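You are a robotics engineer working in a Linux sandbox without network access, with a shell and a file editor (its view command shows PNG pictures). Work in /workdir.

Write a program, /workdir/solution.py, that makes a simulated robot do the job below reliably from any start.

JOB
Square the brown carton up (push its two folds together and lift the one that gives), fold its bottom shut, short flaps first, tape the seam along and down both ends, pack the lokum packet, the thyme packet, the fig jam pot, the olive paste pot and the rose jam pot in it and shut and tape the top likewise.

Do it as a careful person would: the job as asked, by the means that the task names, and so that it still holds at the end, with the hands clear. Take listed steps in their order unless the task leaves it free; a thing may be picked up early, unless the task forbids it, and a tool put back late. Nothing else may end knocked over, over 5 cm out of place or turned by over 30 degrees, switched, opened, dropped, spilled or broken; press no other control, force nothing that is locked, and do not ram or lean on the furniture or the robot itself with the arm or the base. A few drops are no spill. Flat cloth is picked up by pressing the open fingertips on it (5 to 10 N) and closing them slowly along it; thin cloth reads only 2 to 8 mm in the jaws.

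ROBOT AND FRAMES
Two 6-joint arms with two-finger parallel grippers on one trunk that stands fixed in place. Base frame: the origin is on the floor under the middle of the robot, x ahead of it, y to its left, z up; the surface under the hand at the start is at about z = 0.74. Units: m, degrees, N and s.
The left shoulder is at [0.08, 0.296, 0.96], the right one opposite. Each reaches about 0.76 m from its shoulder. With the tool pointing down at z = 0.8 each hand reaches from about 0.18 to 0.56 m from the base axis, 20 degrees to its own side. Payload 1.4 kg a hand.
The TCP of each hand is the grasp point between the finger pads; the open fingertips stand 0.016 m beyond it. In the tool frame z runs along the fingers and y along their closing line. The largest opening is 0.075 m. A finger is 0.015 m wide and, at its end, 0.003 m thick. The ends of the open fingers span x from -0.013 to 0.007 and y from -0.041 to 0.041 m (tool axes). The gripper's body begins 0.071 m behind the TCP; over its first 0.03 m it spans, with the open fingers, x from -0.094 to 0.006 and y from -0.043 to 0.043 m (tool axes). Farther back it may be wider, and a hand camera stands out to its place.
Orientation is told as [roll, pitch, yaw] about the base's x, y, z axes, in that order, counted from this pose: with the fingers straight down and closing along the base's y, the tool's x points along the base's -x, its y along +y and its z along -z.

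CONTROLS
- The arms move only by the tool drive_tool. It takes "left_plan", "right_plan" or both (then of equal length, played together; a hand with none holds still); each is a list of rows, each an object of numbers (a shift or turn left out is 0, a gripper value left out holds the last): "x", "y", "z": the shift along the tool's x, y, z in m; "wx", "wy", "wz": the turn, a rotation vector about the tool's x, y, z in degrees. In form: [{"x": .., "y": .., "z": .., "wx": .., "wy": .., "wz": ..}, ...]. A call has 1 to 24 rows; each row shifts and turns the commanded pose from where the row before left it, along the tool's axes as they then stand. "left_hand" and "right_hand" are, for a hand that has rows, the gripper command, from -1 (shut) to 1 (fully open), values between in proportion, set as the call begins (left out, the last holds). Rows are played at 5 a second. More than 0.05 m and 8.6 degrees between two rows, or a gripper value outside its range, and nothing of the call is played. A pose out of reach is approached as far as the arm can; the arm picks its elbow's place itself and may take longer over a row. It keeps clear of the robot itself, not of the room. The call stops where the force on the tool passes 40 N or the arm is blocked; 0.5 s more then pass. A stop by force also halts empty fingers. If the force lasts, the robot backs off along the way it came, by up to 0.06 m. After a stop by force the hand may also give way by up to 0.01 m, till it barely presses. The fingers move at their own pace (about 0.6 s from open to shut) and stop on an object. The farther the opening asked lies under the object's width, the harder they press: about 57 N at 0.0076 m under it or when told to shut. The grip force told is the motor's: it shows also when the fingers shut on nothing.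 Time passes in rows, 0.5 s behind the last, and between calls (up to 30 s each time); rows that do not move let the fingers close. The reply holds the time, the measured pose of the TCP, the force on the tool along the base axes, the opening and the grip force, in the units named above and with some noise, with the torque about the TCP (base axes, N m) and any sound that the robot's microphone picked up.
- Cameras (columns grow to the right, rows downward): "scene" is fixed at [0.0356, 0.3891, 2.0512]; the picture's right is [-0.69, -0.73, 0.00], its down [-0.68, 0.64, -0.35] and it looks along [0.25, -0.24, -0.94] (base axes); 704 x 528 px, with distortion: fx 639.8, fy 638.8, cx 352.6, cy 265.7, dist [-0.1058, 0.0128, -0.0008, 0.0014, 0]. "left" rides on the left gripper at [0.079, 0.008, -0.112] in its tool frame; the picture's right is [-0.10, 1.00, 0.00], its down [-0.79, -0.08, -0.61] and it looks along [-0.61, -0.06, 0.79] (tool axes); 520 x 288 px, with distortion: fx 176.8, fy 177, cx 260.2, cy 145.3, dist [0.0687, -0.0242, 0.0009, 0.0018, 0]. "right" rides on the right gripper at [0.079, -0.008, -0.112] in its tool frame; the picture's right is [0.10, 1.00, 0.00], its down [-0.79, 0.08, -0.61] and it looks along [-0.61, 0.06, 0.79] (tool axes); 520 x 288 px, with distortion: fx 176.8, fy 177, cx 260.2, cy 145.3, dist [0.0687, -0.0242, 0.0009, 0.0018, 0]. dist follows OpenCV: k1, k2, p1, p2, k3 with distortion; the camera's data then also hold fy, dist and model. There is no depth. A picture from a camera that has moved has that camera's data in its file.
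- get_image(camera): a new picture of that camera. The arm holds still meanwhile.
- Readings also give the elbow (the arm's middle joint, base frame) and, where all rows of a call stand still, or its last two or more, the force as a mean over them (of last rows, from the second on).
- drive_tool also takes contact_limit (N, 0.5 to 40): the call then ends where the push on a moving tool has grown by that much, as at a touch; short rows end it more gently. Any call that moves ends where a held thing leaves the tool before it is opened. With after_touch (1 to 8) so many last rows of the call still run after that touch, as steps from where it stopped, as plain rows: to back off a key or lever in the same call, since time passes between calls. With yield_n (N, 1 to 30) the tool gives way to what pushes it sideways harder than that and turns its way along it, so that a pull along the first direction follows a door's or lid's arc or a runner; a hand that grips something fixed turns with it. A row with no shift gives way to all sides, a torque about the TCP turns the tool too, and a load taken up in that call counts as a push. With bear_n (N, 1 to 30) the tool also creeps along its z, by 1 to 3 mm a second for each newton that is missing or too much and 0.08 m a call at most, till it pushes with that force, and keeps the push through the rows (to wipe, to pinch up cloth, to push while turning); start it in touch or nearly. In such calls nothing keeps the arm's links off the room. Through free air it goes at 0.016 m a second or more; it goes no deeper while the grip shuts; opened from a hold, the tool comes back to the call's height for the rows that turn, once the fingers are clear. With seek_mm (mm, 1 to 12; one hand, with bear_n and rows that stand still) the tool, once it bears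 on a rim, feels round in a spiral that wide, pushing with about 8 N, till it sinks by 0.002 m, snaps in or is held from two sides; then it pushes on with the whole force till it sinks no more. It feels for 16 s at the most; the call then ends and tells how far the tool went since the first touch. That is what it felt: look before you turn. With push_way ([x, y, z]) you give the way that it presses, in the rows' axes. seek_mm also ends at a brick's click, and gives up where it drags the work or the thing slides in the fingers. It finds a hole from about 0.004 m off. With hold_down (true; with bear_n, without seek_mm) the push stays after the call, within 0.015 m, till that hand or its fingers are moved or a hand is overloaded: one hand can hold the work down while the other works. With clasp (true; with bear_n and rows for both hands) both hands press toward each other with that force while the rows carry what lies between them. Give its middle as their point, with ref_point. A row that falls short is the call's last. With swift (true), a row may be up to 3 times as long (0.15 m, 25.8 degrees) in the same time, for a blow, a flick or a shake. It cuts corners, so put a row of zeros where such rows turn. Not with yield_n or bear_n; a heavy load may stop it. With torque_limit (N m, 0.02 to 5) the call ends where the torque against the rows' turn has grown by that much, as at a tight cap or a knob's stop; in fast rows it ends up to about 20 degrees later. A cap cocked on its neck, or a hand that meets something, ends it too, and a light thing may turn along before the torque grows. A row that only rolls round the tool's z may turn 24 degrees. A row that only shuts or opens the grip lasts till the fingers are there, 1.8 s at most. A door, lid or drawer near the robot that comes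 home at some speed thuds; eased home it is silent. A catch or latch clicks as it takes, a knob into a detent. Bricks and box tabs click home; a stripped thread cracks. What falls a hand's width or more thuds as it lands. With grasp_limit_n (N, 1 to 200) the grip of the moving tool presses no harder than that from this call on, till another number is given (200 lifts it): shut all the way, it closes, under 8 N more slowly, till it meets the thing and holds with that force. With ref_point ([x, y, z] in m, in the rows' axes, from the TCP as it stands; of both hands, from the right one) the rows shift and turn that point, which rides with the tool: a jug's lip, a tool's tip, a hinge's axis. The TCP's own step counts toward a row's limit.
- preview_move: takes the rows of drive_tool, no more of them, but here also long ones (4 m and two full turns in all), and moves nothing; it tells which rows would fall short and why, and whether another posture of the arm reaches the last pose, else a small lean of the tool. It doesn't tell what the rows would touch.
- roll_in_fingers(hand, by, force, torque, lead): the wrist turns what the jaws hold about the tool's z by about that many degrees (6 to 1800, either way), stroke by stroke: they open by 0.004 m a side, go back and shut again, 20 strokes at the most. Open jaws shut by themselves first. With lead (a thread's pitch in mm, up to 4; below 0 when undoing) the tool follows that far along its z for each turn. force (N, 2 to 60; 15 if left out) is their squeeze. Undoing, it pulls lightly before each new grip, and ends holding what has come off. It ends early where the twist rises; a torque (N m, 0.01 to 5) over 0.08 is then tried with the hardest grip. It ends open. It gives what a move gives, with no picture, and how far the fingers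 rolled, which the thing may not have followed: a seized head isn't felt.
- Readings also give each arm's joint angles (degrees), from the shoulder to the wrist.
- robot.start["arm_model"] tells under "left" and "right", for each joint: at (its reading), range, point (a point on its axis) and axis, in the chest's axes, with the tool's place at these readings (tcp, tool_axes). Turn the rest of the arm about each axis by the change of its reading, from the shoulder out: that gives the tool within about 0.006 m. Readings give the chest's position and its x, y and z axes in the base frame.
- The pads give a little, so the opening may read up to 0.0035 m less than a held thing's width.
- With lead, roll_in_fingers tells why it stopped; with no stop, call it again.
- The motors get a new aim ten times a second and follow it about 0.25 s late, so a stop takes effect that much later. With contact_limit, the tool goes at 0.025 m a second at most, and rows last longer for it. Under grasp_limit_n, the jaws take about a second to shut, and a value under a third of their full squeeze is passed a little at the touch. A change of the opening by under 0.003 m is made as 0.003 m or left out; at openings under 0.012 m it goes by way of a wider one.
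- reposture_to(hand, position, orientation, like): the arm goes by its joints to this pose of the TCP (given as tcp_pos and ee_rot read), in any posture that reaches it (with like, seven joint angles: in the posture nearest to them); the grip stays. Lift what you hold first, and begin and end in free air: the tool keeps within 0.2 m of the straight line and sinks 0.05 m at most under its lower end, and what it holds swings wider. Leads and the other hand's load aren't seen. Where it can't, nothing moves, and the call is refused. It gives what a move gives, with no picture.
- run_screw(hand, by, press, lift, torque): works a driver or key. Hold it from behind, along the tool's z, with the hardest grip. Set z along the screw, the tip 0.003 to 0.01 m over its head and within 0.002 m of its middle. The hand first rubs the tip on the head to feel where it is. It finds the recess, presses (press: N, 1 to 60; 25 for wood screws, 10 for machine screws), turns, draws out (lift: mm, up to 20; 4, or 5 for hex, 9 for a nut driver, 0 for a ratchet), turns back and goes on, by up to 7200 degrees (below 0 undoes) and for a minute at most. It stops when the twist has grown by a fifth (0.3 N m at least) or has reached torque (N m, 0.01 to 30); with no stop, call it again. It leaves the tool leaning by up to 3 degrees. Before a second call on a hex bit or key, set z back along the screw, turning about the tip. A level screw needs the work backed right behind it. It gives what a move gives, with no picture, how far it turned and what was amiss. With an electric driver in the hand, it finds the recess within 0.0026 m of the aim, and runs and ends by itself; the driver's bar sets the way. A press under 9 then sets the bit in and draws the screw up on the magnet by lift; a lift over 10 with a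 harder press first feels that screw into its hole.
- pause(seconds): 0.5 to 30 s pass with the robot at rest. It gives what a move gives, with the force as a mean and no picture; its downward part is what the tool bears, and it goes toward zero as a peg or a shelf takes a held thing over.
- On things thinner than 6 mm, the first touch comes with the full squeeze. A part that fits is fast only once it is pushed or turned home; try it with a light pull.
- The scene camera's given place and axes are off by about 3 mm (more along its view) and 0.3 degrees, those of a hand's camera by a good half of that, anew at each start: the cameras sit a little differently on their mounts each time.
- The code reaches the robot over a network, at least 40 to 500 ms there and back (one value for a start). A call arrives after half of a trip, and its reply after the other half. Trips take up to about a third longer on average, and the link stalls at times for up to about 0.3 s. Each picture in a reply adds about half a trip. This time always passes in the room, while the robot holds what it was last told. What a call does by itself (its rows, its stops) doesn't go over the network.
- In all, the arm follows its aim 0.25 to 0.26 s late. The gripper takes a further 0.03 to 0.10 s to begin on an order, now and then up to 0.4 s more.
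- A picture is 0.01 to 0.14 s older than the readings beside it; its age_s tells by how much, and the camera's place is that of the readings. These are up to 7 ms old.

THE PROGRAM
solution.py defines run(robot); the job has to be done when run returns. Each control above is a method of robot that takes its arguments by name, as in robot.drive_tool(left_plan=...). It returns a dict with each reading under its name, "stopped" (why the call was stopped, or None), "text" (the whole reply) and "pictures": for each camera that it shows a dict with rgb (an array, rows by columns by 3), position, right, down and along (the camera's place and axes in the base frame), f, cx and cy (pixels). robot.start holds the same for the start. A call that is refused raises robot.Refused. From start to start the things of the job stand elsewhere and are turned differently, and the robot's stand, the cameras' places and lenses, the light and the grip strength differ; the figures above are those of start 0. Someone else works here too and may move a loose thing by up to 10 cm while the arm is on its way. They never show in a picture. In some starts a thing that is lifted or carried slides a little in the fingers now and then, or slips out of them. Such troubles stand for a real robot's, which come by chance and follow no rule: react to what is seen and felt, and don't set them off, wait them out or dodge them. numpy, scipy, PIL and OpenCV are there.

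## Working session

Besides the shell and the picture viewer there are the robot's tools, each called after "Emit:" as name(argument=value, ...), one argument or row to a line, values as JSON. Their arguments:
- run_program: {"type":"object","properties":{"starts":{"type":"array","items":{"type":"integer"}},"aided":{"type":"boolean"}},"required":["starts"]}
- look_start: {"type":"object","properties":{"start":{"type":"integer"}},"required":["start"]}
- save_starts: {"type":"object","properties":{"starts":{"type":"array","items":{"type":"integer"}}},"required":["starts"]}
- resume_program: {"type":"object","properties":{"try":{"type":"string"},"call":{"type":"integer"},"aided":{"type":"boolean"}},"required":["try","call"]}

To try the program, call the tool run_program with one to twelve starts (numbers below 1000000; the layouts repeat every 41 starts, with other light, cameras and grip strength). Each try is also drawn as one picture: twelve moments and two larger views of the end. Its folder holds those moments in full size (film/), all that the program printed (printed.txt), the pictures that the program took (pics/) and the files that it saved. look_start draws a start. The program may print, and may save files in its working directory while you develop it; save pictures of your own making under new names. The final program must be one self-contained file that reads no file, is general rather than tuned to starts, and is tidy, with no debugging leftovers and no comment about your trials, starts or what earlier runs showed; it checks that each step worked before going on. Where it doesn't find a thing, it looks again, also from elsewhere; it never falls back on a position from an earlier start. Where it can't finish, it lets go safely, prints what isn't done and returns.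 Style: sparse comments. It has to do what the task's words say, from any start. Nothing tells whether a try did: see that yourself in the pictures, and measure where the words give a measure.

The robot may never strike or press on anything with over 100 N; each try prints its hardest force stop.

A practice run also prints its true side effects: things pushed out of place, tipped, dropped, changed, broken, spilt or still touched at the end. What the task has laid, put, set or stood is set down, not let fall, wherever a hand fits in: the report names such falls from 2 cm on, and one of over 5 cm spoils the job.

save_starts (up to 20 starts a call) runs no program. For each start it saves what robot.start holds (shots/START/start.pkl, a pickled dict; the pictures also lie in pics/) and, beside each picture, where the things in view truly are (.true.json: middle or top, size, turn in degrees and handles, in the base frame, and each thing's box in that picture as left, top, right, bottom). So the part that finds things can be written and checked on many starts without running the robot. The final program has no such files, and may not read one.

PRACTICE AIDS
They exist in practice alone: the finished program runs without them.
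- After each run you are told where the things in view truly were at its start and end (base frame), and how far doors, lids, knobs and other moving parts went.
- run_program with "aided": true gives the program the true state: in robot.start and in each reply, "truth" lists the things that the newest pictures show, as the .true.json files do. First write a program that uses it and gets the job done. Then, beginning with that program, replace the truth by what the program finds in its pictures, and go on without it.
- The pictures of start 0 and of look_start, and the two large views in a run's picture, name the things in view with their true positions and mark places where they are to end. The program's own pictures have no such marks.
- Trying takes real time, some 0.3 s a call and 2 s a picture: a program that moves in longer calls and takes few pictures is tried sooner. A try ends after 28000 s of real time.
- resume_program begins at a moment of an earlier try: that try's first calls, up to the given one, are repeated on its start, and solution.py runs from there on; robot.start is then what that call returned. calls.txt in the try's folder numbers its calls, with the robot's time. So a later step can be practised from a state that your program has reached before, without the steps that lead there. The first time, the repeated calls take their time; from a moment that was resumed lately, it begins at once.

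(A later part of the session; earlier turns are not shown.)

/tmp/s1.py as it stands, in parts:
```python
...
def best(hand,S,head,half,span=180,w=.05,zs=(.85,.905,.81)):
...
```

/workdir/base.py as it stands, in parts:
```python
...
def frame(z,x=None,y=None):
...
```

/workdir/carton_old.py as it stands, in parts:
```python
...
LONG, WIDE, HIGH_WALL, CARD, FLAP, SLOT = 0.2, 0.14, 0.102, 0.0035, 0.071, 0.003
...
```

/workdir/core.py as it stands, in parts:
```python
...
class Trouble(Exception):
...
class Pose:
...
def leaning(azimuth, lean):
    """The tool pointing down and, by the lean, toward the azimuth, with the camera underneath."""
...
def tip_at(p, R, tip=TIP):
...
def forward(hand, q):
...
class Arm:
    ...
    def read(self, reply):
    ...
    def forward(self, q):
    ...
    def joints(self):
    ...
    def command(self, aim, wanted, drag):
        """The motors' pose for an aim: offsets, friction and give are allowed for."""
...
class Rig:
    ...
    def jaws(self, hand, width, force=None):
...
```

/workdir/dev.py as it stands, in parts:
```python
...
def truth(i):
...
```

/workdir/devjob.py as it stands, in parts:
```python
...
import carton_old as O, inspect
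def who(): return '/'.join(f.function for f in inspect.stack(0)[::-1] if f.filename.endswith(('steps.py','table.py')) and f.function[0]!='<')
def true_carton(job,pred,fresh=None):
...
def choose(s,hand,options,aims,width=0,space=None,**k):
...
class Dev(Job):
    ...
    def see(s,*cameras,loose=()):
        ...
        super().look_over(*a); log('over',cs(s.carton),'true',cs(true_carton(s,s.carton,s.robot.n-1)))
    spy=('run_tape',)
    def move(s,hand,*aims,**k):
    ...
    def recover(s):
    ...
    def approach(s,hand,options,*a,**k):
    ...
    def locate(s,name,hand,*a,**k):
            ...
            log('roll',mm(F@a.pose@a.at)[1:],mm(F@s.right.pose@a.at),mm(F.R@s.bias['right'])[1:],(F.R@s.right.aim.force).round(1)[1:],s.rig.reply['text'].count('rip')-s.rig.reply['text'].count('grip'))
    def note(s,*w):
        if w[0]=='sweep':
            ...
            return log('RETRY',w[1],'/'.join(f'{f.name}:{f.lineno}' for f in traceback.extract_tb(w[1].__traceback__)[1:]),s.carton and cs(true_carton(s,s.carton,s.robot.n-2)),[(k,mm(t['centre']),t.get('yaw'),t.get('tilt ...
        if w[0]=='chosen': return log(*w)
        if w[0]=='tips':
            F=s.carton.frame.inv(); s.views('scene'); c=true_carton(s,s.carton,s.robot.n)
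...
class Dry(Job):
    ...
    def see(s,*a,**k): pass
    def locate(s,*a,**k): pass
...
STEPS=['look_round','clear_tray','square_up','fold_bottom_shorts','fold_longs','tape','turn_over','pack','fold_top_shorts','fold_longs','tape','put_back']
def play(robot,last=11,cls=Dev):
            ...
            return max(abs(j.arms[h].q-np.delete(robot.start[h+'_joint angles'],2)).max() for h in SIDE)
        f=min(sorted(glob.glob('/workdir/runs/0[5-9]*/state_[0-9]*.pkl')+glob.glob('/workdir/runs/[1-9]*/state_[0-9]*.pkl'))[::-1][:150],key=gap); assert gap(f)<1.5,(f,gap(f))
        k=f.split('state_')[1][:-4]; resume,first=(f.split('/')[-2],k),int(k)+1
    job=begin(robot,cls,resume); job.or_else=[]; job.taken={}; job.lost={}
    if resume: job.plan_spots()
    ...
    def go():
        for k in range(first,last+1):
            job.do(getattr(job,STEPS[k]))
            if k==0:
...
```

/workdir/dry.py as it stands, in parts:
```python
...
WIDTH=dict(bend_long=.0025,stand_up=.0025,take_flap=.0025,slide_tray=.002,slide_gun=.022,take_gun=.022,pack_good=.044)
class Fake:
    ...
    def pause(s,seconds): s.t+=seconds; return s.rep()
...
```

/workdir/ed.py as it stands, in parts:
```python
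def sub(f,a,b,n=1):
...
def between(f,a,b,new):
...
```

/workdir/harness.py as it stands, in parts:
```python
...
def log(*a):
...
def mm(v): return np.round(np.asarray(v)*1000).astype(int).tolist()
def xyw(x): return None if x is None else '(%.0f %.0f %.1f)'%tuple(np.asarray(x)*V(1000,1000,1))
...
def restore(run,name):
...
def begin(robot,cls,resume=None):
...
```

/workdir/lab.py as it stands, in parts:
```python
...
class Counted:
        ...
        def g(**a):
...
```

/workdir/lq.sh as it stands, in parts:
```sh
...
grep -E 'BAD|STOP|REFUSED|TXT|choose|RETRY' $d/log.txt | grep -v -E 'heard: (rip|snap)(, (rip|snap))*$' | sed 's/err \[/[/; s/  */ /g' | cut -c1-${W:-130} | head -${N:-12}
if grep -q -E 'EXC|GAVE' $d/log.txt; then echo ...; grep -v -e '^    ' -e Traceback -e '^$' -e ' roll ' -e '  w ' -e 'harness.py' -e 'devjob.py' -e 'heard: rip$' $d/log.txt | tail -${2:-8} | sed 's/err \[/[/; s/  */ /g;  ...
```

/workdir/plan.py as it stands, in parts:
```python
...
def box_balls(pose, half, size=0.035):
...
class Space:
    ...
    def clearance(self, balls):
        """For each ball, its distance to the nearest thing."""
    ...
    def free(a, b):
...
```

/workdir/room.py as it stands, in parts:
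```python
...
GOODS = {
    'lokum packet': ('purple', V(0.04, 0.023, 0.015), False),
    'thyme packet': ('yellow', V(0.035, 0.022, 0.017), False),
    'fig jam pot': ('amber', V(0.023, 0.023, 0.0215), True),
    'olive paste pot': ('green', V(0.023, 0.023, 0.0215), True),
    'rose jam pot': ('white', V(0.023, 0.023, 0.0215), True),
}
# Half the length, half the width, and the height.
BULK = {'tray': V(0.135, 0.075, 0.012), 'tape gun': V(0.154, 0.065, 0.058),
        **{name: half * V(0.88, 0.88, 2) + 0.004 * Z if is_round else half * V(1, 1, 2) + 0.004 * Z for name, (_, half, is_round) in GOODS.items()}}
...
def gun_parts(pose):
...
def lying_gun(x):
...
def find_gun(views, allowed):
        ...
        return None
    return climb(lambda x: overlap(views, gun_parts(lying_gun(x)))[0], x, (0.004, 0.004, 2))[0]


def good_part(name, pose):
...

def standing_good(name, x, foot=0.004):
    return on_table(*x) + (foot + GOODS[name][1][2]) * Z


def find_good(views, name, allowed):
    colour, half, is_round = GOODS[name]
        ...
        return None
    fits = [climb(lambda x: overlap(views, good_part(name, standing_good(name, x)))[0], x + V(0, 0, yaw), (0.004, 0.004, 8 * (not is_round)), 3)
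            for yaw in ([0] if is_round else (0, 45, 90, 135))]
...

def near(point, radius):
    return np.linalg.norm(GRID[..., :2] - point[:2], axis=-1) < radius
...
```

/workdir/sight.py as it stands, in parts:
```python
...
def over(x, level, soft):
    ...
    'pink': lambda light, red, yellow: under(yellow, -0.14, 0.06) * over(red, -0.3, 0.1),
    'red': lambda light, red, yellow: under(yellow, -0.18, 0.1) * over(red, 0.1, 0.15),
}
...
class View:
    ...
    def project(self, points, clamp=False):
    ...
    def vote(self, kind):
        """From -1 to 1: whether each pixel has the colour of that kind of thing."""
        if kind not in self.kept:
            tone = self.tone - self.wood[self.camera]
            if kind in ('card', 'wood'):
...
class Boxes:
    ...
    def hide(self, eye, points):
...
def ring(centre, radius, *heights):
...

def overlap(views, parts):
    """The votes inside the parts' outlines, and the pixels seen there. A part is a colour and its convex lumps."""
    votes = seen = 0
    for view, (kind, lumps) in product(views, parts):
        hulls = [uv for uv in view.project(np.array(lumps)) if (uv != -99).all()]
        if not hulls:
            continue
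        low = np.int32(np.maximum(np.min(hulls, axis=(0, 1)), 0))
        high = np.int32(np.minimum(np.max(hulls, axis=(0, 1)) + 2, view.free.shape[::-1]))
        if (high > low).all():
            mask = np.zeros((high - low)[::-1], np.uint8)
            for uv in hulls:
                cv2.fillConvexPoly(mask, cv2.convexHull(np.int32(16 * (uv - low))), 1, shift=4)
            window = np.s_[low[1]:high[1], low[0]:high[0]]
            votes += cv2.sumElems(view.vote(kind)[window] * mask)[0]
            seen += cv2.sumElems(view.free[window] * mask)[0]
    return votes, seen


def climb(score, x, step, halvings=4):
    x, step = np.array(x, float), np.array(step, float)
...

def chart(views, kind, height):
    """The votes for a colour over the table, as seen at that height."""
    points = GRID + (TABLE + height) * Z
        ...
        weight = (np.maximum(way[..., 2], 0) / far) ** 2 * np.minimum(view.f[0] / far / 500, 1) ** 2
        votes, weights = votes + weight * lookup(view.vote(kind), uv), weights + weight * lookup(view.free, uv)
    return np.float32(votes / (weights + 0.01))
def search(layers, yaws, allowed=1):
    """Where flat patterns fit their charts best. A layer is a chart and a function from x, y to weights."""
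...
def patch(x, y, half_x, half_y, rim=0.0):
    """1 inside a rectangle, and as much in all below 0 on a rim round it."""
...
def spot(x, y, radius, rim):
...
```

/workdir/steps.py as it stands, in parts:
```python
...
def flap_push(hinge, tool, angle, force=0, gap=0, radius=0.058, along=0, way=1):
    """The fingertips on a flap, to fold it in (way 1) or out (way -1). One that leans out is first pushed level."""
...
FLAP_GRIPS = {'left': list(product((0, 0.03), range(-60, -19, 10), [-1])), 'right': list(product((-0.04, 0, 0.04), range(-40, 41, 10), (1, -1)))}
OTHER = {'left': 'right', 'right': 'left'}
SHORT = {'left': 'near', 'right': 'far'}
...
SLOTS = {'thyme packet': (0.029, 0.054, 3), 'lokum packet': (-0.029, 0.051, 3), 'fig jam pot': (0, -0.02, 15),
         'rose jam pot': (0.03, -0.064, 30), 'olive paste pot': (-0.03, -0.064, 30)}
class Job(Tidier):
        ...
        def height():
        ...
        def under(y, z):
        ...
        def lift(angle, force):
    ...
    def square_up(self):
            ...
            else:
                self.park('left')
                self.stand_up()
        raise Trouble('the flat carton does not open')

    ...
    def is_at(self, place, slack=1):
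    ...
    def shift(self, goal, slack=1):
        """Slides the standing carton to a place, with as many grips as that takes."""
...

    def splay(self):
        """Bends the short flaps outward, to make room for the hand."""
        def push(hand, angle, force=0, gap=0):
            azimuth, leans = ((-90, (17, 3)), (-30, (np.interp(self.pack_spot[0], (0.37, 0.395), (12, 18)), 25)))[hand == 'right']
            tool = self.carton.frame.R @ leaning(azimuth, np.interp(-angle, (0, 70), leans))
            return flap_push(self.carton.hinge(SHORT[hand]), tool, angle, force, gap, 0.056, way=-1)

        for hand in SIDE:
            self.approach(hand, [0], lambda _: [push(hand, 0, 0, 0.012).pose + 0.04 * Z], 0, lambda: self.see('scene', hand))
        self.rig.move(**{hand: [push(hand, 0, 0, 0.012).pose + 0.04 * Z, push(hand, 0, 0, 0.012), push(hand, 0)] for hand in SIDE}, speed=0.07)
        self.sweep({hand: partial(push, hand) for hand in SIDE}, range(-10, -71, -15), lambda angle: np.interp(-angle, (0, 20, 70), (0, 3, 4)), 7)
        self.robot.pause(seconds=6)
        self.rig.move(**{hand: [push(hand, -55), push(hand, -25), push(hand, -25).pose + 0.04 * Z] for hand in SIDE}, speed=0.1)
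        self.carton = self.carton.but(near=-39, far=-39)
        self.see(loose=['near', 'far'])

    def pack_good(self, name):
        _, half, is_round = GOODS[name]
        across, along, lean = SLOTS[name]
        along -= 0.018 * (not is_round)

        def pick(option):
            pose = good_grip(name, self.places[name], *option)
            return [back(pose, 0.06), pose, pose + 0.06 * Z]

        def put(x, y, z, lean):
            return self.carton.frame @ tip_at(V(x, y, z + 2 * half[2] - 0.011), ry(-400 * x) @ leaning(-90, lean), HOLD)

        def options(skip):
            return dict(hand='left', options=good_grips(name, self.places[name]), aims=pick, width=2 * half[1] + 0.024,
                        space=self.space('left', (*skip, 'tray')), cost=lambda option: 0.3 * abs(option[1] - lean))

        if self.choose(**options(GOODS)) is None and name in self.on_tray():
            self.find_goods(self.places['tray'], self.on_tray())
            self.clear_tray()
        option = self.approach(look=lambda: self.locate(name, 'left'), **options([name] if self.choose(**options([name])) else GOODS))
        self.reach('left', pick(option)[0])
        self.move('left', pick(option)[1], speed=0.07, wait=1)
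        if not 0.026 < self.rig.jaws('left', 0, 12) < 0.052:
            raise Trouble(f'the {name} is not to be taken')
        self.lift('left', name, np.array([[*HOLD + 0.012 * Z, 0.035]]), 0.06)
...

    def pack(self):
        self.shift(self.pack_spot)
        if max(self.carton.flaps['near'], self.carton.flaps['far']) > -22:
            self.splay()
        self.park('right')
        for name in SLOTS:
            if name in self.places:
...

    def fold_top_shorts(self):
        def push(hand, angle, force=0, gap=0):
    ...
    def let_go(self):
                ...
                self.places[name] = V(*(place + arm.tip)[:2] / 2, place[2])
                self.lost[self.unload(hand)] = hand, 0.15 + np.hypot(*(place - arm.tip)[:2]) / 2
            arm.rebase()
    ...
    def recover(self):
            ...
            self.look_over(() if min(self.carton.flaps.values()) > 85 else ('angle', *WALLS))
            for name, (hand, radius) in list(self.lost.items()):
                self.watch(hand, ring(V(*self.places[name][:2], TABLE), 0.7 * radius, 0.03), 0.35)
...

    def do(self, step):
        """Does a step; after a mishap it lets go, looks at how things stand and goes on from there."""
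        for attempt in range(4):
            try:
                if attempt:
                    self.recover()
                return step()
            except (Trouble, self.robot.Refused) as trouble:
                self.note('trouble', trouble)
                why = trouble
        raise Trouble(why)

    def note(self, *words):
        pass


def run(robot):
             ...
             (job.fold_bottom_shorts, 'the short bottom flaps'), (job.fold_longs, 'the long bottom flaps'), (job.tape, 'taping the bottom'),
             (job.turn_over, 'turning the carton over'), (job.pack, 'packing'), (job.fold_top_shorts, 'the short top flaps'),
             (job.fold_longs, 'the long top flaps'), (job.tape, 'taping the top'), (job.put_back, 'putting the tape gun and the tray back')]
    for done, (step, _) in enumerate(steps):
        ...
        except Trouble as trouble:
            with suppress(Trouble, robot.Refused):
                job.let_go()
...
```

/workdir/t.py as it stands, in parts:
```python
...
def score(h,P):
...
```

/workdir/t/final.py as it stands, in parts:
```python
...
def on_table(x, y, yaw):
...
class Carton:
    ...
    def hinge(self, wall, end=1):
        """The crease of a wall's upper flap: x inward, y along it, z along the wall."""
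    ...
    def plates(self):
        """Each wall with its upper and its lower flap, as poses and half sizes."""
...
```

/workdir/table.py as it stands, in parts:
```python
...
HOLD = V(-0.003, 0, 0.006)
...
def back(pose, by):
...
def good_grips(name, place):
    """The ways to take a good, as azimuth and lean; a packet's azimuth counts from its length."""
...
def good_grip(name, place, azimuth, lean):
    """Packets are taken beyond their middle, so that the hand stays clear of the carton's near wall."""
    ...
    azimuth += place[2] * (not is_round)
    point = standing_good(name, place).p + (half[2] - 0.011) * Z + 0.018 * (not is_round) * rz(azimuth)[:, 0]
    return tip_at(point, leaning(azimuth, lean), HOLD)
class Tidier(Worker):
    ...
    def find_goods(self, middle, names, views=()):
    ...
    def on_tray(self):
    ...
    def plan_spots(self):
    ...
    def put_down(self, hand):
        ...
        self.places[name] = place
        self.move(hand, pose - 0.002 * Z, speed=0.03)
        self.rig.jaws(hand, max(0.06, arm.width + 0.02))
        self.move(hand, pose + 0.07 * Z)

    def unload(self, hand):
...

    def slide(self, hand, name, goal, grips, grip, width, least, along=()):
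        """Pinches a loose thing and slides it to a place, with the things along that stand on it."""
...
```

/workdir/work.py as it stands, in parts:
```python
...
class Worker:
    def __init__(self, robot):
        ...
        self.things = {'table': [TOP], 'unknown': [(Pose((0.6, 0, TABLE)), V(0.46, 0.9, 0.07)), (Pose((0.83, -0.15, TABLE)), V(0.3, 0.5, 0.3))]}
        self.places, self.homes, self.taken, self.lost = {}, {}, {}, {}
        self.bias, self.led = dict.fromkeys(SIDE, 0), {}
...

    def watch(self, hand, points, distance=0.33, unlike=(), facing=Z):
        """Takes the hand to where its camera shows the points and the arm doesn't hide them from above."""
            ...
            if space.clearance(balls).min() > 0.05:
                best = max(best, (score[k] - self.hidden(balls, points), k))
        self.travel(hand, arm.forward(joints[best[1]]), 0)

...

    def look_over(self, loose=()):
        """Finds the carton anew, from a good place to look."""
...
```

```bash
cd /workdir && cat ed.py && cp steps.py old/steps_077.py && cp table.py old/table_077.py && cp work.py old/work_077.py && cp room.py old/room_077.py && cp sight.py old/sight_077.py && cat > t/e1.py <<'E'
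import sys; sys.path.insert(0,'/workdir')
from ed import *
sub('sight.py',"""    'red': lambda""","""    'olive': lambda light, red, yellow: over(yellow, 0.17, 0.06) * under(red - yellow, -0.15, 0.06),
    'red': lambda""")
sub('sight.py',"""        \"\"\"From -1 to 1: whether each pixel has the colour of that kind of thing.\"\"\"
        if kind not in self.kept:
""","""        \"\"\"From -1 to 1: whether each pixel has that colour. Against a tuple of colours only wood and card count.\"\"\"
        if kind not in self.kept and isinstance(kind, tuple):
            self.kept[kind] = np.max([*map(self.vote, kind), -np.maximum(self.vote('wood'), self.vote('card')).clip(0)], 0)
        elif kind not in self.kept:
""")
between('sight.py','def overlap(','def climb(','''def overlap(views, parts):
    """The votes inside the parts' outlines, and the pixels seen there. A part is a colour and its convex lumps."""
    votes = seen = 0
    for view in views:
        ordered = sorted(parts, key=lambda part: -np.linalg.norm(np.mean(part[1], axis=(0, 1)) - view.pose.p))
        hulls = [(k, uv) for k, (_, lumps) in enumerate(ordered, 1) for uv in view.project(np.array(lumps)) if (uv != -99).all()]
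        if not hulls:
            continue
        corners = np.vstack([uv for _, uv in hulls])
        low, high = np.int32(np.maximum(corners.min(0), 0)), np.int32(np.minimum(corners.max(0) + 2, view.free.shape[::-1]))
        if (high > low).all():
            mask, window = np.zeros((high - low)[::-1], np.uint8), np.s_[low[1]:high[1], low[0]:high[0]]
            for k, uv in hulls:
                cv2.fillConvexPoly(mask, cv2.convexHull(np.int32(16 * (uv - low))), k, shift=4)
            votes += sum(cv2.sumElems(view.vote(kind)[window] * (mask == k))[0] for k, (kind, _) in enumerate(ordered, 1))
            seen += cv2.sumElems(view.free[window] * (mask > 0))[0]
    return votes, seen


''')
sub('sight.py','def chart(views, kind, height):','def chart(views, kind, height, screen=None, where=None):')
sub('sight.py','''as seen at that height."""''','''as seen at that height, and where it is asked for, past a screen of boxes."""''')
sub('sight.py','''        votes, weights = votes + weight''','''        if screen:
            weight[where] *= ~screen.hide(view.pose.p, points[where])
        votes, weights = votes + weight''')
sub('room.py',"""# Half the length, half""","""# The colour of a pot's body, by that of its lid.
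FILLINGS = {'amber': 'warm', 'green': 'olive', 'white': 'pink'}
UPRIGHT = (0, 0)
# Half the length, half""")
sub('room.py',"""    return climb(lambda x: overlap(views, gun_parts(lying_gun(x)))[0], x, (0.004, 0.004, 2))[0]
""","""    starts = [x + rz(x[2]) @ V(along, 0, 0) for along in (0, 0.045, -0.045, 0.09, -0.09)]
    return max((climb(lambda x: overlap(views, gun_parts(lying_gun(x)))[0], start, (0.004, 0.004, 2)) for start in starts), key=lambda fit: fit[1])[0]
""")
between('room.py','def standing_good(','def find_good(','''def good_pose(name, x, lie=UPRIGHT):
    """A good at a place, tipped forward by its lie's first angle after being spun by the second."""
    R = ry(lie[0]) @ rz(lie[1])
    return on_table(*x) @ Pose((0.003 + abs(R[2]) @ GOODS[name][1]) * Z, R)


''')
sub('room.py','standing_good(name, x)','good_pose(name, x)')
sub('table.py','standing_good(name, place)','good_pose(name, place)')
sub('room.py','def near(point','''def fallen_fit(views, name, lie, x):
    colour, half, is_round = GOODS[name]
    pose = good_pose(name, x, lie)
    body = [((FILLINGS[colour],), [pose @ ring(V(0, 0, 0), half[0] - 0.001, -half[2], half[2] - 0.01)])] if is_round else []
    return overlap(views, [((colour,), good_part(name, pose)[0][1]), *body])


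def fit_fallen(views, name, lie, x):
    """The place of a good that lies that way, how well that fits, and the share of its outline that has its colours."""
    x, votes = climb(lambda x: fallen_fit(views, name, lie, x)[0], x, (0.006, 0.006, 12 * (lie[0] == 90 or not GOODS[name][2])), 3)
    return x, votes, votes / (fallen_fit(views, name, lie, x)[1] + 50)


def find_lie(views, name, x):
    """How a fallen good lies, with the fit for that."""
    if GOODS[name][2]:
        guesses = [(UPRIGHT, 0), ((180, 0), 0), *product([(90, 0)], range(0, 360, 45))]
    else:
        guesses = product((UPRIGHT, (90, 0), (90, 90)), (0, 45, 90, 135))
    return max(((lie, *fit_fallen(views, name, lie, V(*x[:2], yaw))) for lie, yaw in guesses), key=lambda fit: fit[2])


def spot_fallen(views, name, allowed, screen):
    colour = GOODS[name][0]
    votes = chart(views, (colour, FILLINGS.get(colour, colour)), 0.025, screen, ndi.binary_dilation(allowed, iterations=10))
    return search([(votes, lambda u, v: spot(u, v, 0.02, 0.03) + patch(u, v, 0.016, 0.016))], [0], allowed)[0]


def near(point''')
# work
sub('work.py',"self.places, self.homes, self.taken, self.lost = {}, {}, {}, {}","self.places, self.homes, self.taken, self.lost, self.lies = {}, {}, {}, {}, {}")
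sub('work.py',"def watch(self, hand, points, distance=0.33, unlike=(), facing=Z):","def watch(self, hand, points, distance=0.33, unlike=(), facing=Z, screen=None):")
sub('work.py',"best = max(best, (score[k] - self.hidden(balls, points), k))","best = max(best, (score[k] - self.hidden(balls, points) - (2 * screen.hide(places[k], points).mean() if screen else 0), k))")
sub('work.py',"    def look_over(self",'''    def look_for(self, name):
        """Finds a good that may have fallen, however it lies: first from afar, then close by from two sides."""
        def look(middle, radius, before):
            self.watch('left', ring(V(*middle[:2], TABLE), radius, 0.025), 0.19 + radius, before, screen=screen)
            before.append(self.camera_place('left'))
            return self.views('left')

        others = {other: place for other, place in self.places.items() if other not in (name, 'tray')}
        screen = Boxes(self.carton.plates() + self.things['leaflet'] + [(on_table(*place), BULK[other]) for other, place in others.items()])
        allowed = np.all([ndi.maximum_filter(self.ground, 7) > 0.3, *(~near(place, 0.03) for place in others.values())], 0)
        views, before = look(self.places[name], 0.6 * self.lost[name], []), []
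        for radius in self.lost[name] + V(0, 0, 0.05, 0.1, 0.2):
            views += look(self.places[name], 0.6 * radius, before)
            x = spot_fallen(views + self.views('scene'), name, allowed & near(self.places[name], radius), screen)
            sides = []
            close = [*look(x, 0.04, sides), *look(x, 0.04, sides)]
            lie, place, _, share = find_lie(close, name, x)
            self.note('lie', name, x, lie, place, share)
            if share > 0.25:
                self.places[name], self.lies[name] = place, lie
                return
            views += close
            allowed &= ~near(x, 0.03)
        raise Trouble(f'the {name} is not to be seen')

    def look_over(self''')
sub('table.py',"""        self.move(hand, pose - 0.002 * Z, speed=0.03)
        self.rig.jaws(hand, max(0.06, arm.width + 0.02))
        self.move(hand, pose + 0.07 * Z)
""","""        self.move(hand, pose - 0.002 * Z, speed=0.03)
        self.rig.jaws(hand, max(0.06, arm.width + 0.016))
        self.move(hand, back(pose, 0.06) + 0.012 * Z, speed=0.1)
""")
sub('table.py',"    def slide(self, hand",'''    def regrip(self, name, goals, tip=0, place=None):
        """The ways to carry a good to one of the goals and to tip it back by an angle meanwhile, as `choose` takes them."""
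        def aims(option):
            goal, spin, flip, lean, tilt = option
            at = (self.places[name] if place is None else place) + spin * Z
            start = good_pose(name, at, lie)
            take = tip_at(V(*start.p[:2], max(start.p[2], 2 * start.p[2] - TABLE - 0.026)), rz(at[2]) @ ry(lean) @ leaning(lie[1] + flip, 0) @ rx(tilt), HOLD)
            leave = good_pose(name, goals[goal], (lie[0] - tip, lie[1])) @ start.inv() @ take
            return [back(take, 0.06), take, take + 0.06 * Z, leave + 0.08 * Z, leave, back(leave, 0.06) + 0.012 * Z]

        lie = self.lies[name]
        spins = range(0, 360, 20) if GOODS[name][2] and lie[0] != 90 and place is None else [0]
        leans = (range(-30, 31, 15) if not tip else (10, 25) if lie[1] else (33, 39, 45, 51))
        options = list(product(range(len(goals)), spins, (0, 180), leans, (0,) if tip else (0, -15, 15)))
        return dict(hand='left', options=options, aims=aims, width=0.07, space=self.space('left', (name, 'tray')), ample=10,
                    cost=lambda option: 0.2 * option[0] + 0.05 * abs(option[3]) + 0.3 * abs(option[4]))

    def carry(self, name, goals, tip=0):
        """False if the hand has no way to."""
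        def look():
            self.places[name] = fit_fallen(self.views('left'), name, self.lies[name], self.places[name])[0]
            self.note('refit', name)

        how = self.regrip(name, goals, tip)
        if self.choose(**how) is None:
            return False
        option = self.approach(look=look, **how)
        way = how['aims'](option)
        self.note('carry', name, option, goals[option[0]], tip)
        self.take_good(name, *way[:2])
        self.taken['left'] = name, goals[option[0]], way[4]
        self.put_down('left')
        return True

    def take_good(self, name, before, pose):
        self.reach('left', before)
        self.reach('left', pose, 0.003)
        if not 0.024 < self.rig.jaws('left', 0, 12) < 0.052:
            raise Trouble(f'the {name} is not to be taken')
        self.lift('left', name, np.array([[*HOLD + 0.012 * Z, 0.035]]), 0.06)

    def slide(self, hand''')
between('steps.py','    def splay(self):','    def fold_top_shorts(','''    def splay(self):
        """Bends the short flaps outward, to make room for the hand."""
        def push(hand, angle, force=0, gap=0):
            azimuth, leans = ((-90, (17, 3)), (-30, (np.interp(self.pack_spot[0], (0.37, 0.395), (12, 18)), 25)))[hand == 'right']
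            tool = self.carton.frame.R @ leaning(azimuth, np.interp(-angle, (0, 70), leans))
            return flap_push(self.carton.hinge(SHORT[hand]), tool, angle, force, gap, np.interp(-angle, (0, 40), (0.054, 0.048)), way=-1)

        for hand in SIDE:
            self.approach(hand, [0], lambda _: [push(hand, 0, 0, 0.012).pose + 0.04 * Z], 0, lambda: self.see('scene', hand))
        self.rig.move(**{hand: [push(hand, 0, 0, 0.012).pose + 0.04 * Z, push(hand, 0, 0, 0.012), push(hand, 0)] for hand in SIDE}, speed=0.07)
        self.sweep({hand: partial(push, hand) for hand in SIDE}, range(-10, -71, -15), lambda angle: np.interp(-angle, (0, 20, 70), (0, 3, 4.5)), 7)
        self.robot.pause(seconds=6)
        self.rig.move(**{hand: [push(hand, -55), push(hand, -25), push(hand, -25).pose + 0.05 * Z] for hand in SIDE}, speed=0.1)
        self.carton = self.carton.but(near=-39, far=-39)
        self.see(loose=['near', 'far'])

    def make_ready(self):
        """Has the carton stand wide open where the left hand reaches into it."""
        for _ in range(4):
            wide = max(self.carton.flaps['near'], self.carton.flaps['far']) < -22
            self.shift(self.pack_spot, 1 + 0.8 * wide)
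            if wide:
                return self.park('right')
            self.splay()
        raise Trouble('the short flaps do not stay out of the way')

    def picks(self, name, skip):
        """The ways to pick a good for packing, as `choose` takes them."""
        def aims(option):
            pose = good_grip(name, self.places[name], *option)
            return [back(pose, 0.06), pose, pose + 0.06 * Z]

        return dict(hand='left', options=good_grips(name, self.places[name]), aims=aims, width=2 * GOODS[name][1][1] + 0.024,
                    space=self.space('left', (*skip, 'tray')), cost=lambda option: 0.3 * abs(option[1] - SLOTS[name][2]))

    def retrieve(self, name):
        """Stands a fallen good upright where it can be picked; the carton is moved aside for that. One that is stuck in the carton stays there."""
        def footprint(place):
            return box_balls(on_table(*place) + 0.01 * Z, V(0.035, 0.035, 0.001), 0.012)

        def tipping_places(tip):
            places = [V(*self.pack_spot[:2], 0) + shift for shift in product((0, 0.04, -0.03), (0.08, 0.04, 0.12, 0), range(0, 360, 30))]
            clear = self.space(skip=('table', name))
            return [place for place in places if clear.clearance(footprint(place)).min() > 0 and self.choose(**self.regrip(name, [place], tip, place))][:16]

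        for _ in range(7):
            self.look_for(name)
            lie, self.lost[name] = self.lies[name], 0.12
            in_the_way = Space(self.carton.but(self.pack_spot).plates()).clearance(footprint(self.places[name])).min() < 0.01
            if lie == UPRIGHT and not in_the_way and self.choose(**self.picks(name, [name])):
                return
            if (abs(self.carton.frame.inv() @ V(*self.places[name][:2], TABLE)) < (WIDE / 2, LONG / 2, 1)).all():
                if not self.carry(name, [self.homes[name]]):
                    del self.places[name]
                    return
            elif not self.is_at(aside := self.pack_spot - 0.16 * Y, 3):
                self.shift(aside, 2.5)
                self.park('right')
            elif lie == UPRIGHT:
                if not self.carry(name, [self.homes[name]]):
                    return
            else:
                tip = 55 if lie[1] else 84
                goals = tipping_places(tip)
                if not (self.carry(name, goals, tip) or self.carry(name, goals)):
                    break
        raise Trouble(f'the fallen {name} is not to be set upright')

    def pack_good(self, name):
        def put(x, y, z, lean):
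            return self.carton.frame @ tip_at(V(x, y, z + 2 * half[2] - 0.011), ry(-400 * x) @ leaning(-90, lean), HOLD)

        _, half, is_round = GOODS[name]
        across, along, lean = SLOTS[name]
        along -= 0.018 * (not is_round)
        if name in self.lost and name in self.places:
            self.retrieve(name)
        if name not in self.places:
            return
        self.make_ready()
        self.lost[name] = 0.12
        if self.choose(**self.picks(name, GOODS)) is None and name in self.on_tray():
            self.find_goods(self.places['tray'], self.on_tray())
            self.clear_tray()
        how = self.picks(name, [name] if self.choose(**self.picks(name, [name])) else GOODS)
        self.take_good(name, *how['aims'](self.approach(look=lambda: self.locate(name, 'left'), **how))[:2])
        self.travel('left', put(0, -0.03, 0.195, 25))
        self.see('scene', 'left')
        if not self.is_at(self.pack_spot, 3.5):
            raise Trouble('the carton is not in its place for packing')
        way = [put(0, -0.03, 0.195, 25), put(0, np.clip(along, -0.04, 0), 0.12, max(lean, 15)), put(0.8 * across, along, 0.062, lean)]
        self.move('left', *way, speed=0.08)
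        self.reach('left', way[-1], 0.003)
        self.move('left', put(across, along, 0.02, lean), Aim(put(across, along, 0.013, lean), -Z), speed=0.05, wait=1)
        self.note('put', name)
        if (self.left.tip - self.left.aim.pose @ TIP)[2] > 0.016:
            raise Trouble(f'the {name} does not get to the floor of the carton')
        self.unload('left')
        self.rig.jaws('left', self.left.width + 0.012)
        self.move('left', *way[::-1], speed=0.12)
        self.note('left', name)

    def pack(self):
        for name in SLOTS:
            self.do(partial(self.pack_good, name))

''')
sub('steps.py',"self.lost[self.unload(hand)] = hand, 0.15 +","self.lost[self.unload(hand)] = 0.15 +")
between('steps.py',"            for name, (hand, radius) in list(self.lost.items()):","            self.park('left')\n\n    def do(","""            if 'tape gun' in self.lost:
                self.watch('right', ring(V(*self.places['tape gun'][:2], TABLE), 0.7 * self.lost['tape gun'], 0.03), 0.35)
                self.locate('tape gun', 'right', radius=self.lost['tape gun'])
                del self.lost['tape gun']
""")
between('steps.py',"    def do(self, step):","    def note(",'''    def do(self, step):
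        """Does a step; after a mishap it lets go, looks at how things stand and goes on from there."""
        mishaps = 0
        while True:
            try:
                if mishaps:
                    self.recover()
                return step()
            except MISHAPS + (self.robot.Refused,) as trouble:
                self.note('trouble', trouble)
                mishaps += 0.4 if isinstance(trouble, Slipped) else 1
                if mishaps >= 4:
                    raise Trouble(trouble) from trouble

''')
sub('steps.py',"""

    def pack(self):
        for name in SLOTS:
            self.do(partial(self.pack_good, name))
""","\n")
sub('steps.py',"""(job.turn_over, 'turning the carton over'), (job.pack, 'packing'), (job.fold_top_shorts, 'the short top flaps'),
             (job.fold_longs, 'the long top flaps'), (job.tape, 'taping the top'), (job.put_back""","""(job.turn_over, 'turning the carton over'), *((partial(job.pack_good, name), f'packing the {name}') for name in SLOTS),
             (job.fold_top_shorts, 'the short top flaps'), (job.fold_longs, 'the long top flaps'), (job.tape, 'taping the top'),
             (job.put_back""")
sub('steps.py',"with suppress(Trouble, robot.Refused):","with suppress(*MISHAPS, robot.Refused):")
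sub('steps.py',"OTHER = {","MISHAPS = (Trouble, ArithmeticError, LookupError, ValueError, TypeError, cv2.error)\nOTHER = {")
sub('devjob.py',"            job.do(getattr(job,STEPS[k]))","""            if k==7:
                for name in SLOTS: job.do(partial(job.pack_good,name))
            else: job.do(getattr(job,STEPS[k]))""")
sub('devjob.py',"job.lost={}","job.lost={}; job.lies={}")
sub('devjob.py',"        if w[0]=='chosen': return log(*w)\n","""        if w[0] in ('chosen','carry'): return log(*w)
        if w[0] in ('lie','refit'):
            t=s.robot.truth.get(w[1],{}); c=V(*t.get('centre',(0,0,0))); tr=f"true {mm(c)} tilt {t.get('tilt')} yaw {t.get('yaw')} {'' if t.get('n',0)>=s.robot.n-2 else 'old'}"
            if w[0]=='refit': return log('refit',xyw(s.places[w[1]]-c*V(1,1,0)),tr)
            return log('lie',w[1][:5],'spot',mm((w[2]-c)[:2]),w[3],xyw(w[4]-c*V(1,1,0)),round(w[5],2),tr)
""")
sub('devjob.py',"spy=('run_tape',)","spy=()")
E
python t/e1.py && python -c "import devjob" && grep -n "pack" dry.py | head; sed -n 1,200p dry.py | cut -c1-260 | head -60
```

```text
def sub(f,a,b,n=1):
    s=open(f).read(); assert s.count(a)>=1,(f,a); open(f,'w').write(s.replace(a,b) if n==0 else s.replace(a,b,n))
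def between(f,a,b,new):
    s=open(f).read(); i=s.index(a); j=s.index(b,i+1) if b else len(s); open(f,'w').write(s[:i]+new+s[j:])
4:WIDTH=dict(bend_long=.0025,stand_up=.0025,take_flap=.0025,slide_tray=.002,slide_gun=.022,take_gun=.022,pack_good=.044)
import sys,os; sys.path.insert(0,'/workdir'); sys.path.insert(0,'/workdir/t')
from devjob import *
import dev, lay
WIDTH=dict(bend_long=.0025,stand_up=.0025,take_flap=.0025,slide_tray=.002,slide_gun=.022,take_gun=.022,pack_good=.044)
class Fake:
    class Refused(Exception): pass
    def __init__(s,st=34):
        s.start=dev.load(st); s.t=0; s.job=None; s.seen={}
        s.cmd={h:Pose(s.start[h+'_tcp_pos'],Rotation.from_euler('xyz',s.start[h+'_ee_rot'],degrees=True).as_matrix()@DOWN) for h in SIDE}; s.w={h:.075 for h in SIDE}
    def rep(s):
        r={'stopped':None,'text':'','pictures':{},'time':s.t}
        for h in SIDE:
            q,m=solve(h,s.cmd[h]); a=s.job.arms[h]
            r[h+'_tcp_pos']=s.cmd[h].p; r[h+'_ee_rot']=Rotation.from_matrix(s.cmd[h].R@DOWN).as_euler('xyz',degrees=True)
            r[h+'_joint angles']=list(np.insert(q,2,0)); r[h+'_gripper_width']=s.w[h]; r[h+'_ft_force']=[0,0,0]; r[h+'_grip_force']=9
        return r
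    def say(s,kind,*a):
        key=(kind,who()); s.seen[key]=min(s.seen.get(key,(999,)),(a[0],*map(str,a[1:])))
    def drive_tool(s,**a):
        for h in SIDE:
            for r in a.get(h+'_plan',[]): s.cmd[h]=s.cmd[h]@Pose([r.get(k,0) for k in 'xyz'],turn([r.get('w'+k,0) for k in 'xyz']))
            if h+'_hand' in a:
                s.w[h]=(a[h+'_hand']+1)*.0375
                if s.w[h]==0 and 'grasp_limit_n' in a: s.w[h]=next((WIDTH[k] for k in who().split('/')[::-1] if k in WIDTH),0)
        s.t+=.7+.2*len(a.get('left_plan') or a.get('right_plan'))
        return s.rep()
    def reposture_to(s,**a): return s.rep()
    def pause(s,seconds): s.t+=seconds; return s.rep()
_move=Rig.move
def move(g,left=None,right=None,**k):
    f=g.robot.r; job=f.job
    ways={h:(w if isinstance(w,list) else [w]) for h,w in (('left',left),('right',right)) if w is not None}
    for i in range(len(next(iter(ways.values())))):
        P={h:pose_of(ways[h][i]) if h in ways else g.arms[h].aim.pose for h in SIDE}; B={h:job.balls(h,P[h],k.get('grip',{}).get(h)) for h in SIDE}
        d=Space([(Pose((9,9,9)),V(0,0,0))],B['left']).clearance(B['right']).min()
        for h in ways:
            r=g.arms[h].room(P[h])
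            if r<4: f.say('TIGHT'+h[0],round(r),g.arms[h].solve(P[h]).round(),mm(job.carton.frame.inv()@P[h]@TIP),xyw(job.carton.place))
            for nm,bx in (('TRUNK',TRUNK),('LEAF',job.things['leaflet'])):
                d=Space(bx).clearance(B[h])
                if d.min()<.006: f.say(nm+h[0],mm(d.min()),d.argmin(),mm(B[h][d.argmin(),:3]),mm(job.carton.frame.inv()@P[h]@TIP))
    out=_move(g,left,right,**k)
    if (d:=cmd_gap(job))[0]<28: f.say('ARMS',*d,[x.lineno for x in inspect.stack(0) if x.filename.endswith('steps.py')][:1])
    for h in ways:
        a=g.arms[h]; a.q=a.wanted.copy(); a.lag*=0
    return out
Dry.check_tape=lambda s:s.carton.flaps['front']>75; Dry.find_goods=lambda *a:[]
def setup(i):
    if '_' in str(i):
        f=Fake(34); job=begin(f,Dry); f.job=job; old=restore(i,'0')[0]
        for k in 'front rear things carton places homes ground'.split(): setattr(job,k,getattr(old,k))
        job.eyes.scene=old.eyes.scene; job.plan_spots(); return job
    i=int(i)
    f=Fake(i); job=begin(f,Dry); f.job=job; l=lay.L[i]; F,goods=lay.layout(i); c=dev.truth(i).get('brown carton')
    job.front=job_front=float(np.clip(l['table'][0],.15,.32)) if l['table'][0]<.4 else l['leaflet'][0]-.42
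    lf=l['leaflet'] if l['leaflet'][1]<0 else V(.68,-.17,0); gun=l['gun'] if l['gun'][1]<0 and abs(wrap(l['gun'][2]))<40 else V(job.front+.27,lf[1]-.35,10); gun[2]=wrap(gun[2])
    flat=V(*(V(*c['centre'])+rz(c['yaw'])@V(.07,0,0))[:2],wrap(c['yaw']+90)) if c else V(job.front+.2,lf[1]-.03,-100)
    job.things={'table':[TOP],'leaflet':leaflet_boxes(lf)}; job.rear=lf[0]+(lf[1]+.08)*np.tan(np.radians(lf[2]))
    job.carton=flat_carton(flat); job.places={'tape gun':gun,'tray':place_of(F),**{k:place_of(p) for k,p in goods.items()}}; job.homes={}
    job.ground=np.float32((GRID[...,0]>job.front)&(GRID[...,1]<max(lf[1]+.61,.3))&(GRID[...,1]>lf[1]-.62))*2-1
```

```bash
cd /workdir && sed -i 's/MISHAPS = (Trouble, ArithmeticError, LookupError, ValueError, TypeError, cv2.error)/MISHAPS = (Trouble, LookupError, ValueError, cv2.error)/' steps.py && python - <<'E'
from ed import *
sub('work.py',"        self.travel(hand, arm.forward(joints[best[1]]), 0)","        if best[1] is None:\n            raise Trouble(f'the {hand} hand has no place to look from')\n        self.travel(hand, arm.forward(joints[best[1]]), 0)")
sub('dry.py','pack_good=.044','take_good=.044')
E
sed -n 60,80p dry.py | cut -c1-250; cat > t/d1.py <<'E'
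import sys; sys.path.insert(0,'/workdir')
import dry; from dry import *
import table
Rig.move=dry._move
def fast(g,left=None,right=None,**k):
    for h,w in (('left',left),('right',right)):
        if w is not None:
            w=w[-1] if isinstance(w,list) else w; a=g.arms[h]; a.aim=w if isinstance(w,Aim) else Aim(w)
            a.q=a.command(a.aim,a.wanted,a.drag)[1]; a.wanted=a.q.copy()
            if h in k.get('grip',{}):
                a.width=k['grip'][h]
                if a.width==0 and 'grasp_limit_n' in k: a.width=next((WIDTH[k] for k in who().split('/')[::-1] if k in WIDTH),0)
    return True
Rig.move=fast
Dry.look_for=lambda s,n:None; Dry.views=lambda s,*a:[]
table.fit_fallen=lambda v,n,l,x:(x,0,0)
def note(s,*w):
    if w[0]=='carry':
        s.acts.append(f'tip{w[2][3]}' if w[4] else 'carry'); l=s.lies[w[1]]
        if w[4]: s.nl=(l[0]-90,0)
Dry.note=note
_pd=Dry.put_down
def pd(s,h):
    n=s.taken[h][0]; _pd(s,h)
    if s.nl: s.lies[n]=s.nl; s.nl=None
Dry.put_down=pd
run=sys.argv[1]; rng=np.random.default_rng(int(sys.argv[2])); res=[]
for k in range(int(sys.argv[3])):
    f=Fake(34); job=begin(f,Dry); f.job=job; old=restore(run,'6')[0]
    for a in 'front rear things carton places homes ground'.split(): setattr(job,a,getattr(old,a))
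    job.eyes.scene=old.eyes.scene; job.plan_spots(); job.carton=job.carton.but(job.pack_spot,near=-39,far=-39); job.acts=[]; job.nl=None
    names=list(SLOTS); i=rng.integers(5); name=names[i]
    for n in names[:i]: del job.places[n]
    job.homes[name]=home=job.places[name]
    while True:
        x=home+(job.pack_spot-home)*rng.uniform(0,.8)+V(*rng.normal(0,.04,2),0); x[2]=rng.uniform(-180,180)
        if job.space(skip=('table','tray',name)).clearance(np.array([[*x[:2],TABLE+.02,.03]]))[0]>0 and x[0]>job.front+.03 and not (abs(job.carton.frame.inv()@V(*x[:2],TABLE))<(.08,.11,1)).all(): break
    lie=[(0,0),(90,0),(90,0),(180,0) if 'pot' in name else (90,90)][rng.integers(4)]
    job.places[name],job.lies[name],job.lost[name]=x,lie,.15; t0=time.time()
    job.park('left'); job.park('right')
    try: job.retrieve(name); r='ok'
    except Trouble as e: r='FAIL '+str(e)[-30:]+' now '+xyw(job.places.get(name))+str(job.lies[name])
    print(run[-7:],name[:3],xyw(x),lie,*job.acts,r,round(time.time()-t0),flush=True)
E
for r in 077_start3 077_start8 077_start9 077_start15; do OMP_NUM_THREADS=1 timeout 550 python t/d1.py $r 1 7 > t/o_$r.txt 2>&1 & done; wait; cat t/o_077*.txt | cut -c1-170; nproc
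```

```text
    job.ground=np.float32((GRID[...,0]>job.front)&(GRID[...,1]<max(lf[1]+.61,.3))&(GRID[...,1]>lf[1]-.62))*2-1
    job.plan_spots(); return job
def flush(job):
    for k,v in job.robot.r.seen.items(): print('  ',*k,*v)
    job.robot.r.seen.clear()
if __name__=='__main__':
    Rig.move=move; os.makedirs('/tmp/dry',exist_ok=True); os.chdir('/tmp/dry'); open('log.txt','w')
    for i in sys.argv[2:]:
        job=setup(i); print('layout',i,'front',mm(job.front),'rear',mm(job.rear))
        for h in SIDE: job.park(h)
        for k in [int(c,16) for c in sys.argv[1]]:
            t=time.time(); before=job.places['tray']
            try: getattr(job,STEPS[k])()
            except Trouble as e: flush(job); print('  TROUBLE',STEPS[k],e,[f.name for f in traceback.extract_tb(e.__traceback__)][1:]); break
            flush(job)
            if k==1 and before is not job.places['tray']: print('   tray',xyw(before),xyw(job.places['tray']))
            if time.time()-t>12: print('   slow',STEPS[k],round(time.time()-t))
        print('   time',round(job.robot.t))
start15 fig (419 215 17.9) (90, 0) carry tip33 carry ok 5
start15 thy (472 11 103.8) (0, 0) ok 1
start15 thy (501 84 -106.8) (90, 0) carry tip33 carry ok 4
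start15 fig (402 148 173.1) (90, 0) tip39 carry ok 2
start15 ros (468 56 -122.2) (180, 0) tip39 tip33 carry ok 7
start15 lok (510 68 99.6) (90, 90) tip25 carry ok 2
start15 lok (464 163 33.5) (90, 0) carry tip33 carry ok 2
_start3 fig (502 128 17.9) (90, 0) carry tip33 carry ok 5
_start3 thy (447 72 103.8) (0, 0) carry ok 1
_start3 thy (449 169 -106.8) (90, 0) tip33 carry ok 3
_start3 fig (459 103 173.1) (90, 0) tip39 carry ok 3
_start3 ros (396 112 44.5) (180, 0) tip33 tip33 carry ok 4
_start3 fig (518 100 10.3) (180, 0) tip33 tip33 carry ok 4
_start3 oli (516 144 33.5) (90, 0) carry tip33 carry ok 2
_start8 fig (280 160 17.9) (90, 0) carry tip33 carry ok 6
_start8 thy (442 149 -34.9) (0, 0) ok 0
_start8 oli (347 184 -5.3) (0, 0) ok 0
_start8 thy (476 75 -165.7) (90, 90) tip25 carry ok 2
_start8 ros (407 169 126.9) (90, 0) tip39 carry ok 3
_start8 lok (294 118 3.9) (90, 0) tip33 carry ok 3
_start8 oli (368 259 103.4) (180, 0) tip39 tip33 carry ok 4
_start9 fig (337 177 17.9) (90, 0) tip33 carry ok 3
_start9 thy (452 42 103.8) (0, 0) carry ok 1
_start9 thy (468 133 -106.8) (90, 0) tip33 carry ok 4
_start9 fig (352 125 173.1) (90, 0) tip45 carry ok 3
_start9 ros (416 93 -122.2) (180, 0) tip39 tip33 carry ok 4
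_start9 lok (482 52 99.6) (90, 90) tip25 carry ok 2
_start9 lok (418 138 33.5) (90, 0) carry tip33 carry ok 3
2
```

```bash
cd /workdir && python - <<'E'
import glob,re
for d in sorted(glob.glob('runs/07[67]_*')):
    L=open(d+'/log.txt').read().split('\n'); out=None
    for l in L:
        if 'note gun wall' in l: out=[]
        m=re.match(r'#\d+ roll \[(\S+), (\S+)\] \[(\S+), (\S+), (\S+)\].* (\d+)$',l)
        if m and out is not None: out.append((m[4] if m[6]!='0' else '.'))
        if 'note gun' in l and out is not None: out.append('|')
        if 'heard' in l and 'snap' in l and out is not None: out.append('S')
        if 'note gun down' in l: print(d[-9:],' '.join(out[1:])); out=None
E
grep -h 'heard' runs/077_start5/log.txt | cut -d' ' -f2- | sort | uniq -c
```

```text
6_start17 . -113 . -113 . -73 . -54 | -29 15 51 76 | . 92 . . . 114 . 113 . . |
6_start17 S -114 -114 . -114 . -72 -67 . | -27 16 50 76 | 84 . . . 114 . 112 . S 111 |
76_start2 -113 -112 -112 . . -71 . -52 | -30 18 52 79 | 86 . . . . 113 . 112 112 . |
76_start2 . -111 -111 . -79 -72 . -51 | -26 18 56 79 | . . 103 . . . 122 . 110 110 . |
76_start2 S -112 -112 . -111 . -70 -63 -52 | -25 19 55 82 | . . . . 117 . 115 114 S 114 |
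76_start2 . S -110 . -110 . -76 -63 -49 | -24 16 51 79 | 85 . . . . 118 . 117 117 S 117 |
76_start3 . -112 . -112 . -76 . -55 | -27 19 52 77 | . 91 . . . . 110 110 109 . |
76_start3 . -112 -112 . -75 -75 . -55 | -25 18 52 80 | . 93 . . . . 112 112 111 . |
76_start8 -113 . . -113 . -73 . -53 | -28 17 53 76 | . 92 . . . 114 . . 113 . |
76_start8 S -113 -113 . -114 . -76 -67 . | -25 18 53 79 | 83 . . . 115 114 . 113 S 113 |
76_start8 . S -111 . -112 . -75 -66 . | -24 17 52 77 | 84 . . . . 118 117 . 117 S 116 |
76_start8 . S -112 . -112 . -73 -65 . | -24 16 51 79 | 82 . . . . 116 115 . 114 S 115 |
76_start8 . S -110 . -110 . -75 -63 . | -23 16 53 77 | 84 . . . . 117 116 . 117 S 115 |
76_start9 . -114 . -115 . -72 . -56 | -24 15 . . | . . S . . . . . . . |
76_start9 . -113 . . . -76 . -56 | -25 15 54 77 | . . . . . . . 73 . . . |
7_start11 . -114 . -114 . -75 . -54 | -26 18 52 79 | . 92 . . . 115 . 114 . 113 |
7_start11 S -115 -115 . -114 . -72 -65 . | -28 17 53 77 | 84 . . . . 114 114 . 113 S 113 |
7_start15 . -117 . -116 . -77 -66 . | -28 16 52 78 | . 93 . . . 114 . 113 113 . |
7_start15 -117 S -117 . -117 . -81 -70 . | -27 16 54 79 | 83 . . . . 113 . . 112 . |
7_start21 -114 -114 . -114 . -69 -62 . | -27 16 53 78 | 87 . . . . . 112 112 112 . |
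7_start21 . S -115 . -115 . -75 -70 . | -22 17 53 83 | . . . . . 115 . . 113 S 113 |
77_start3 . -113 -112 . -80 -76 . -58 | -20 18 56 80 | . . 101 . . . 123 112 111 111 . |
77_start5 . -115 . -115 . -75 . -57 | -30 15 52 78 | . 93 . . 113 106 . 105 . |
77_start5 S -115 . . -115 . -76 -66 . | -29 16 51 78 | 84 . . . 113 112 . 111 S 111 |
77_start8 -113 -113 . -114 . -72 -64 . | -29 16 . S . | . . . . . . . . . |
77_start8 . -112 . -112 . -75 . -54 | -25 18 53 77 | . 94 . . . 116 114 . 113 . |
77_start8 S -113 -113 . -113 . -72 -66 . | -23 16 52 78 | 85 . . . . 118 . . 117 S 117 |
77_start9 . -115 . -115 . -76 . -58 | -28 17 54 78 | . 92 . . . 114 . 113 113 . |
77_start9 . S -114 . -114 . -79 -67 . | -23 18 53 80 | 85 . . . . 115 115 . 114 S 113 |
     23   TXT heard: rip
      1   TXT heard: rip, rip
      2   TXT heard: snap
      3   TXT heard: snap, rip
```

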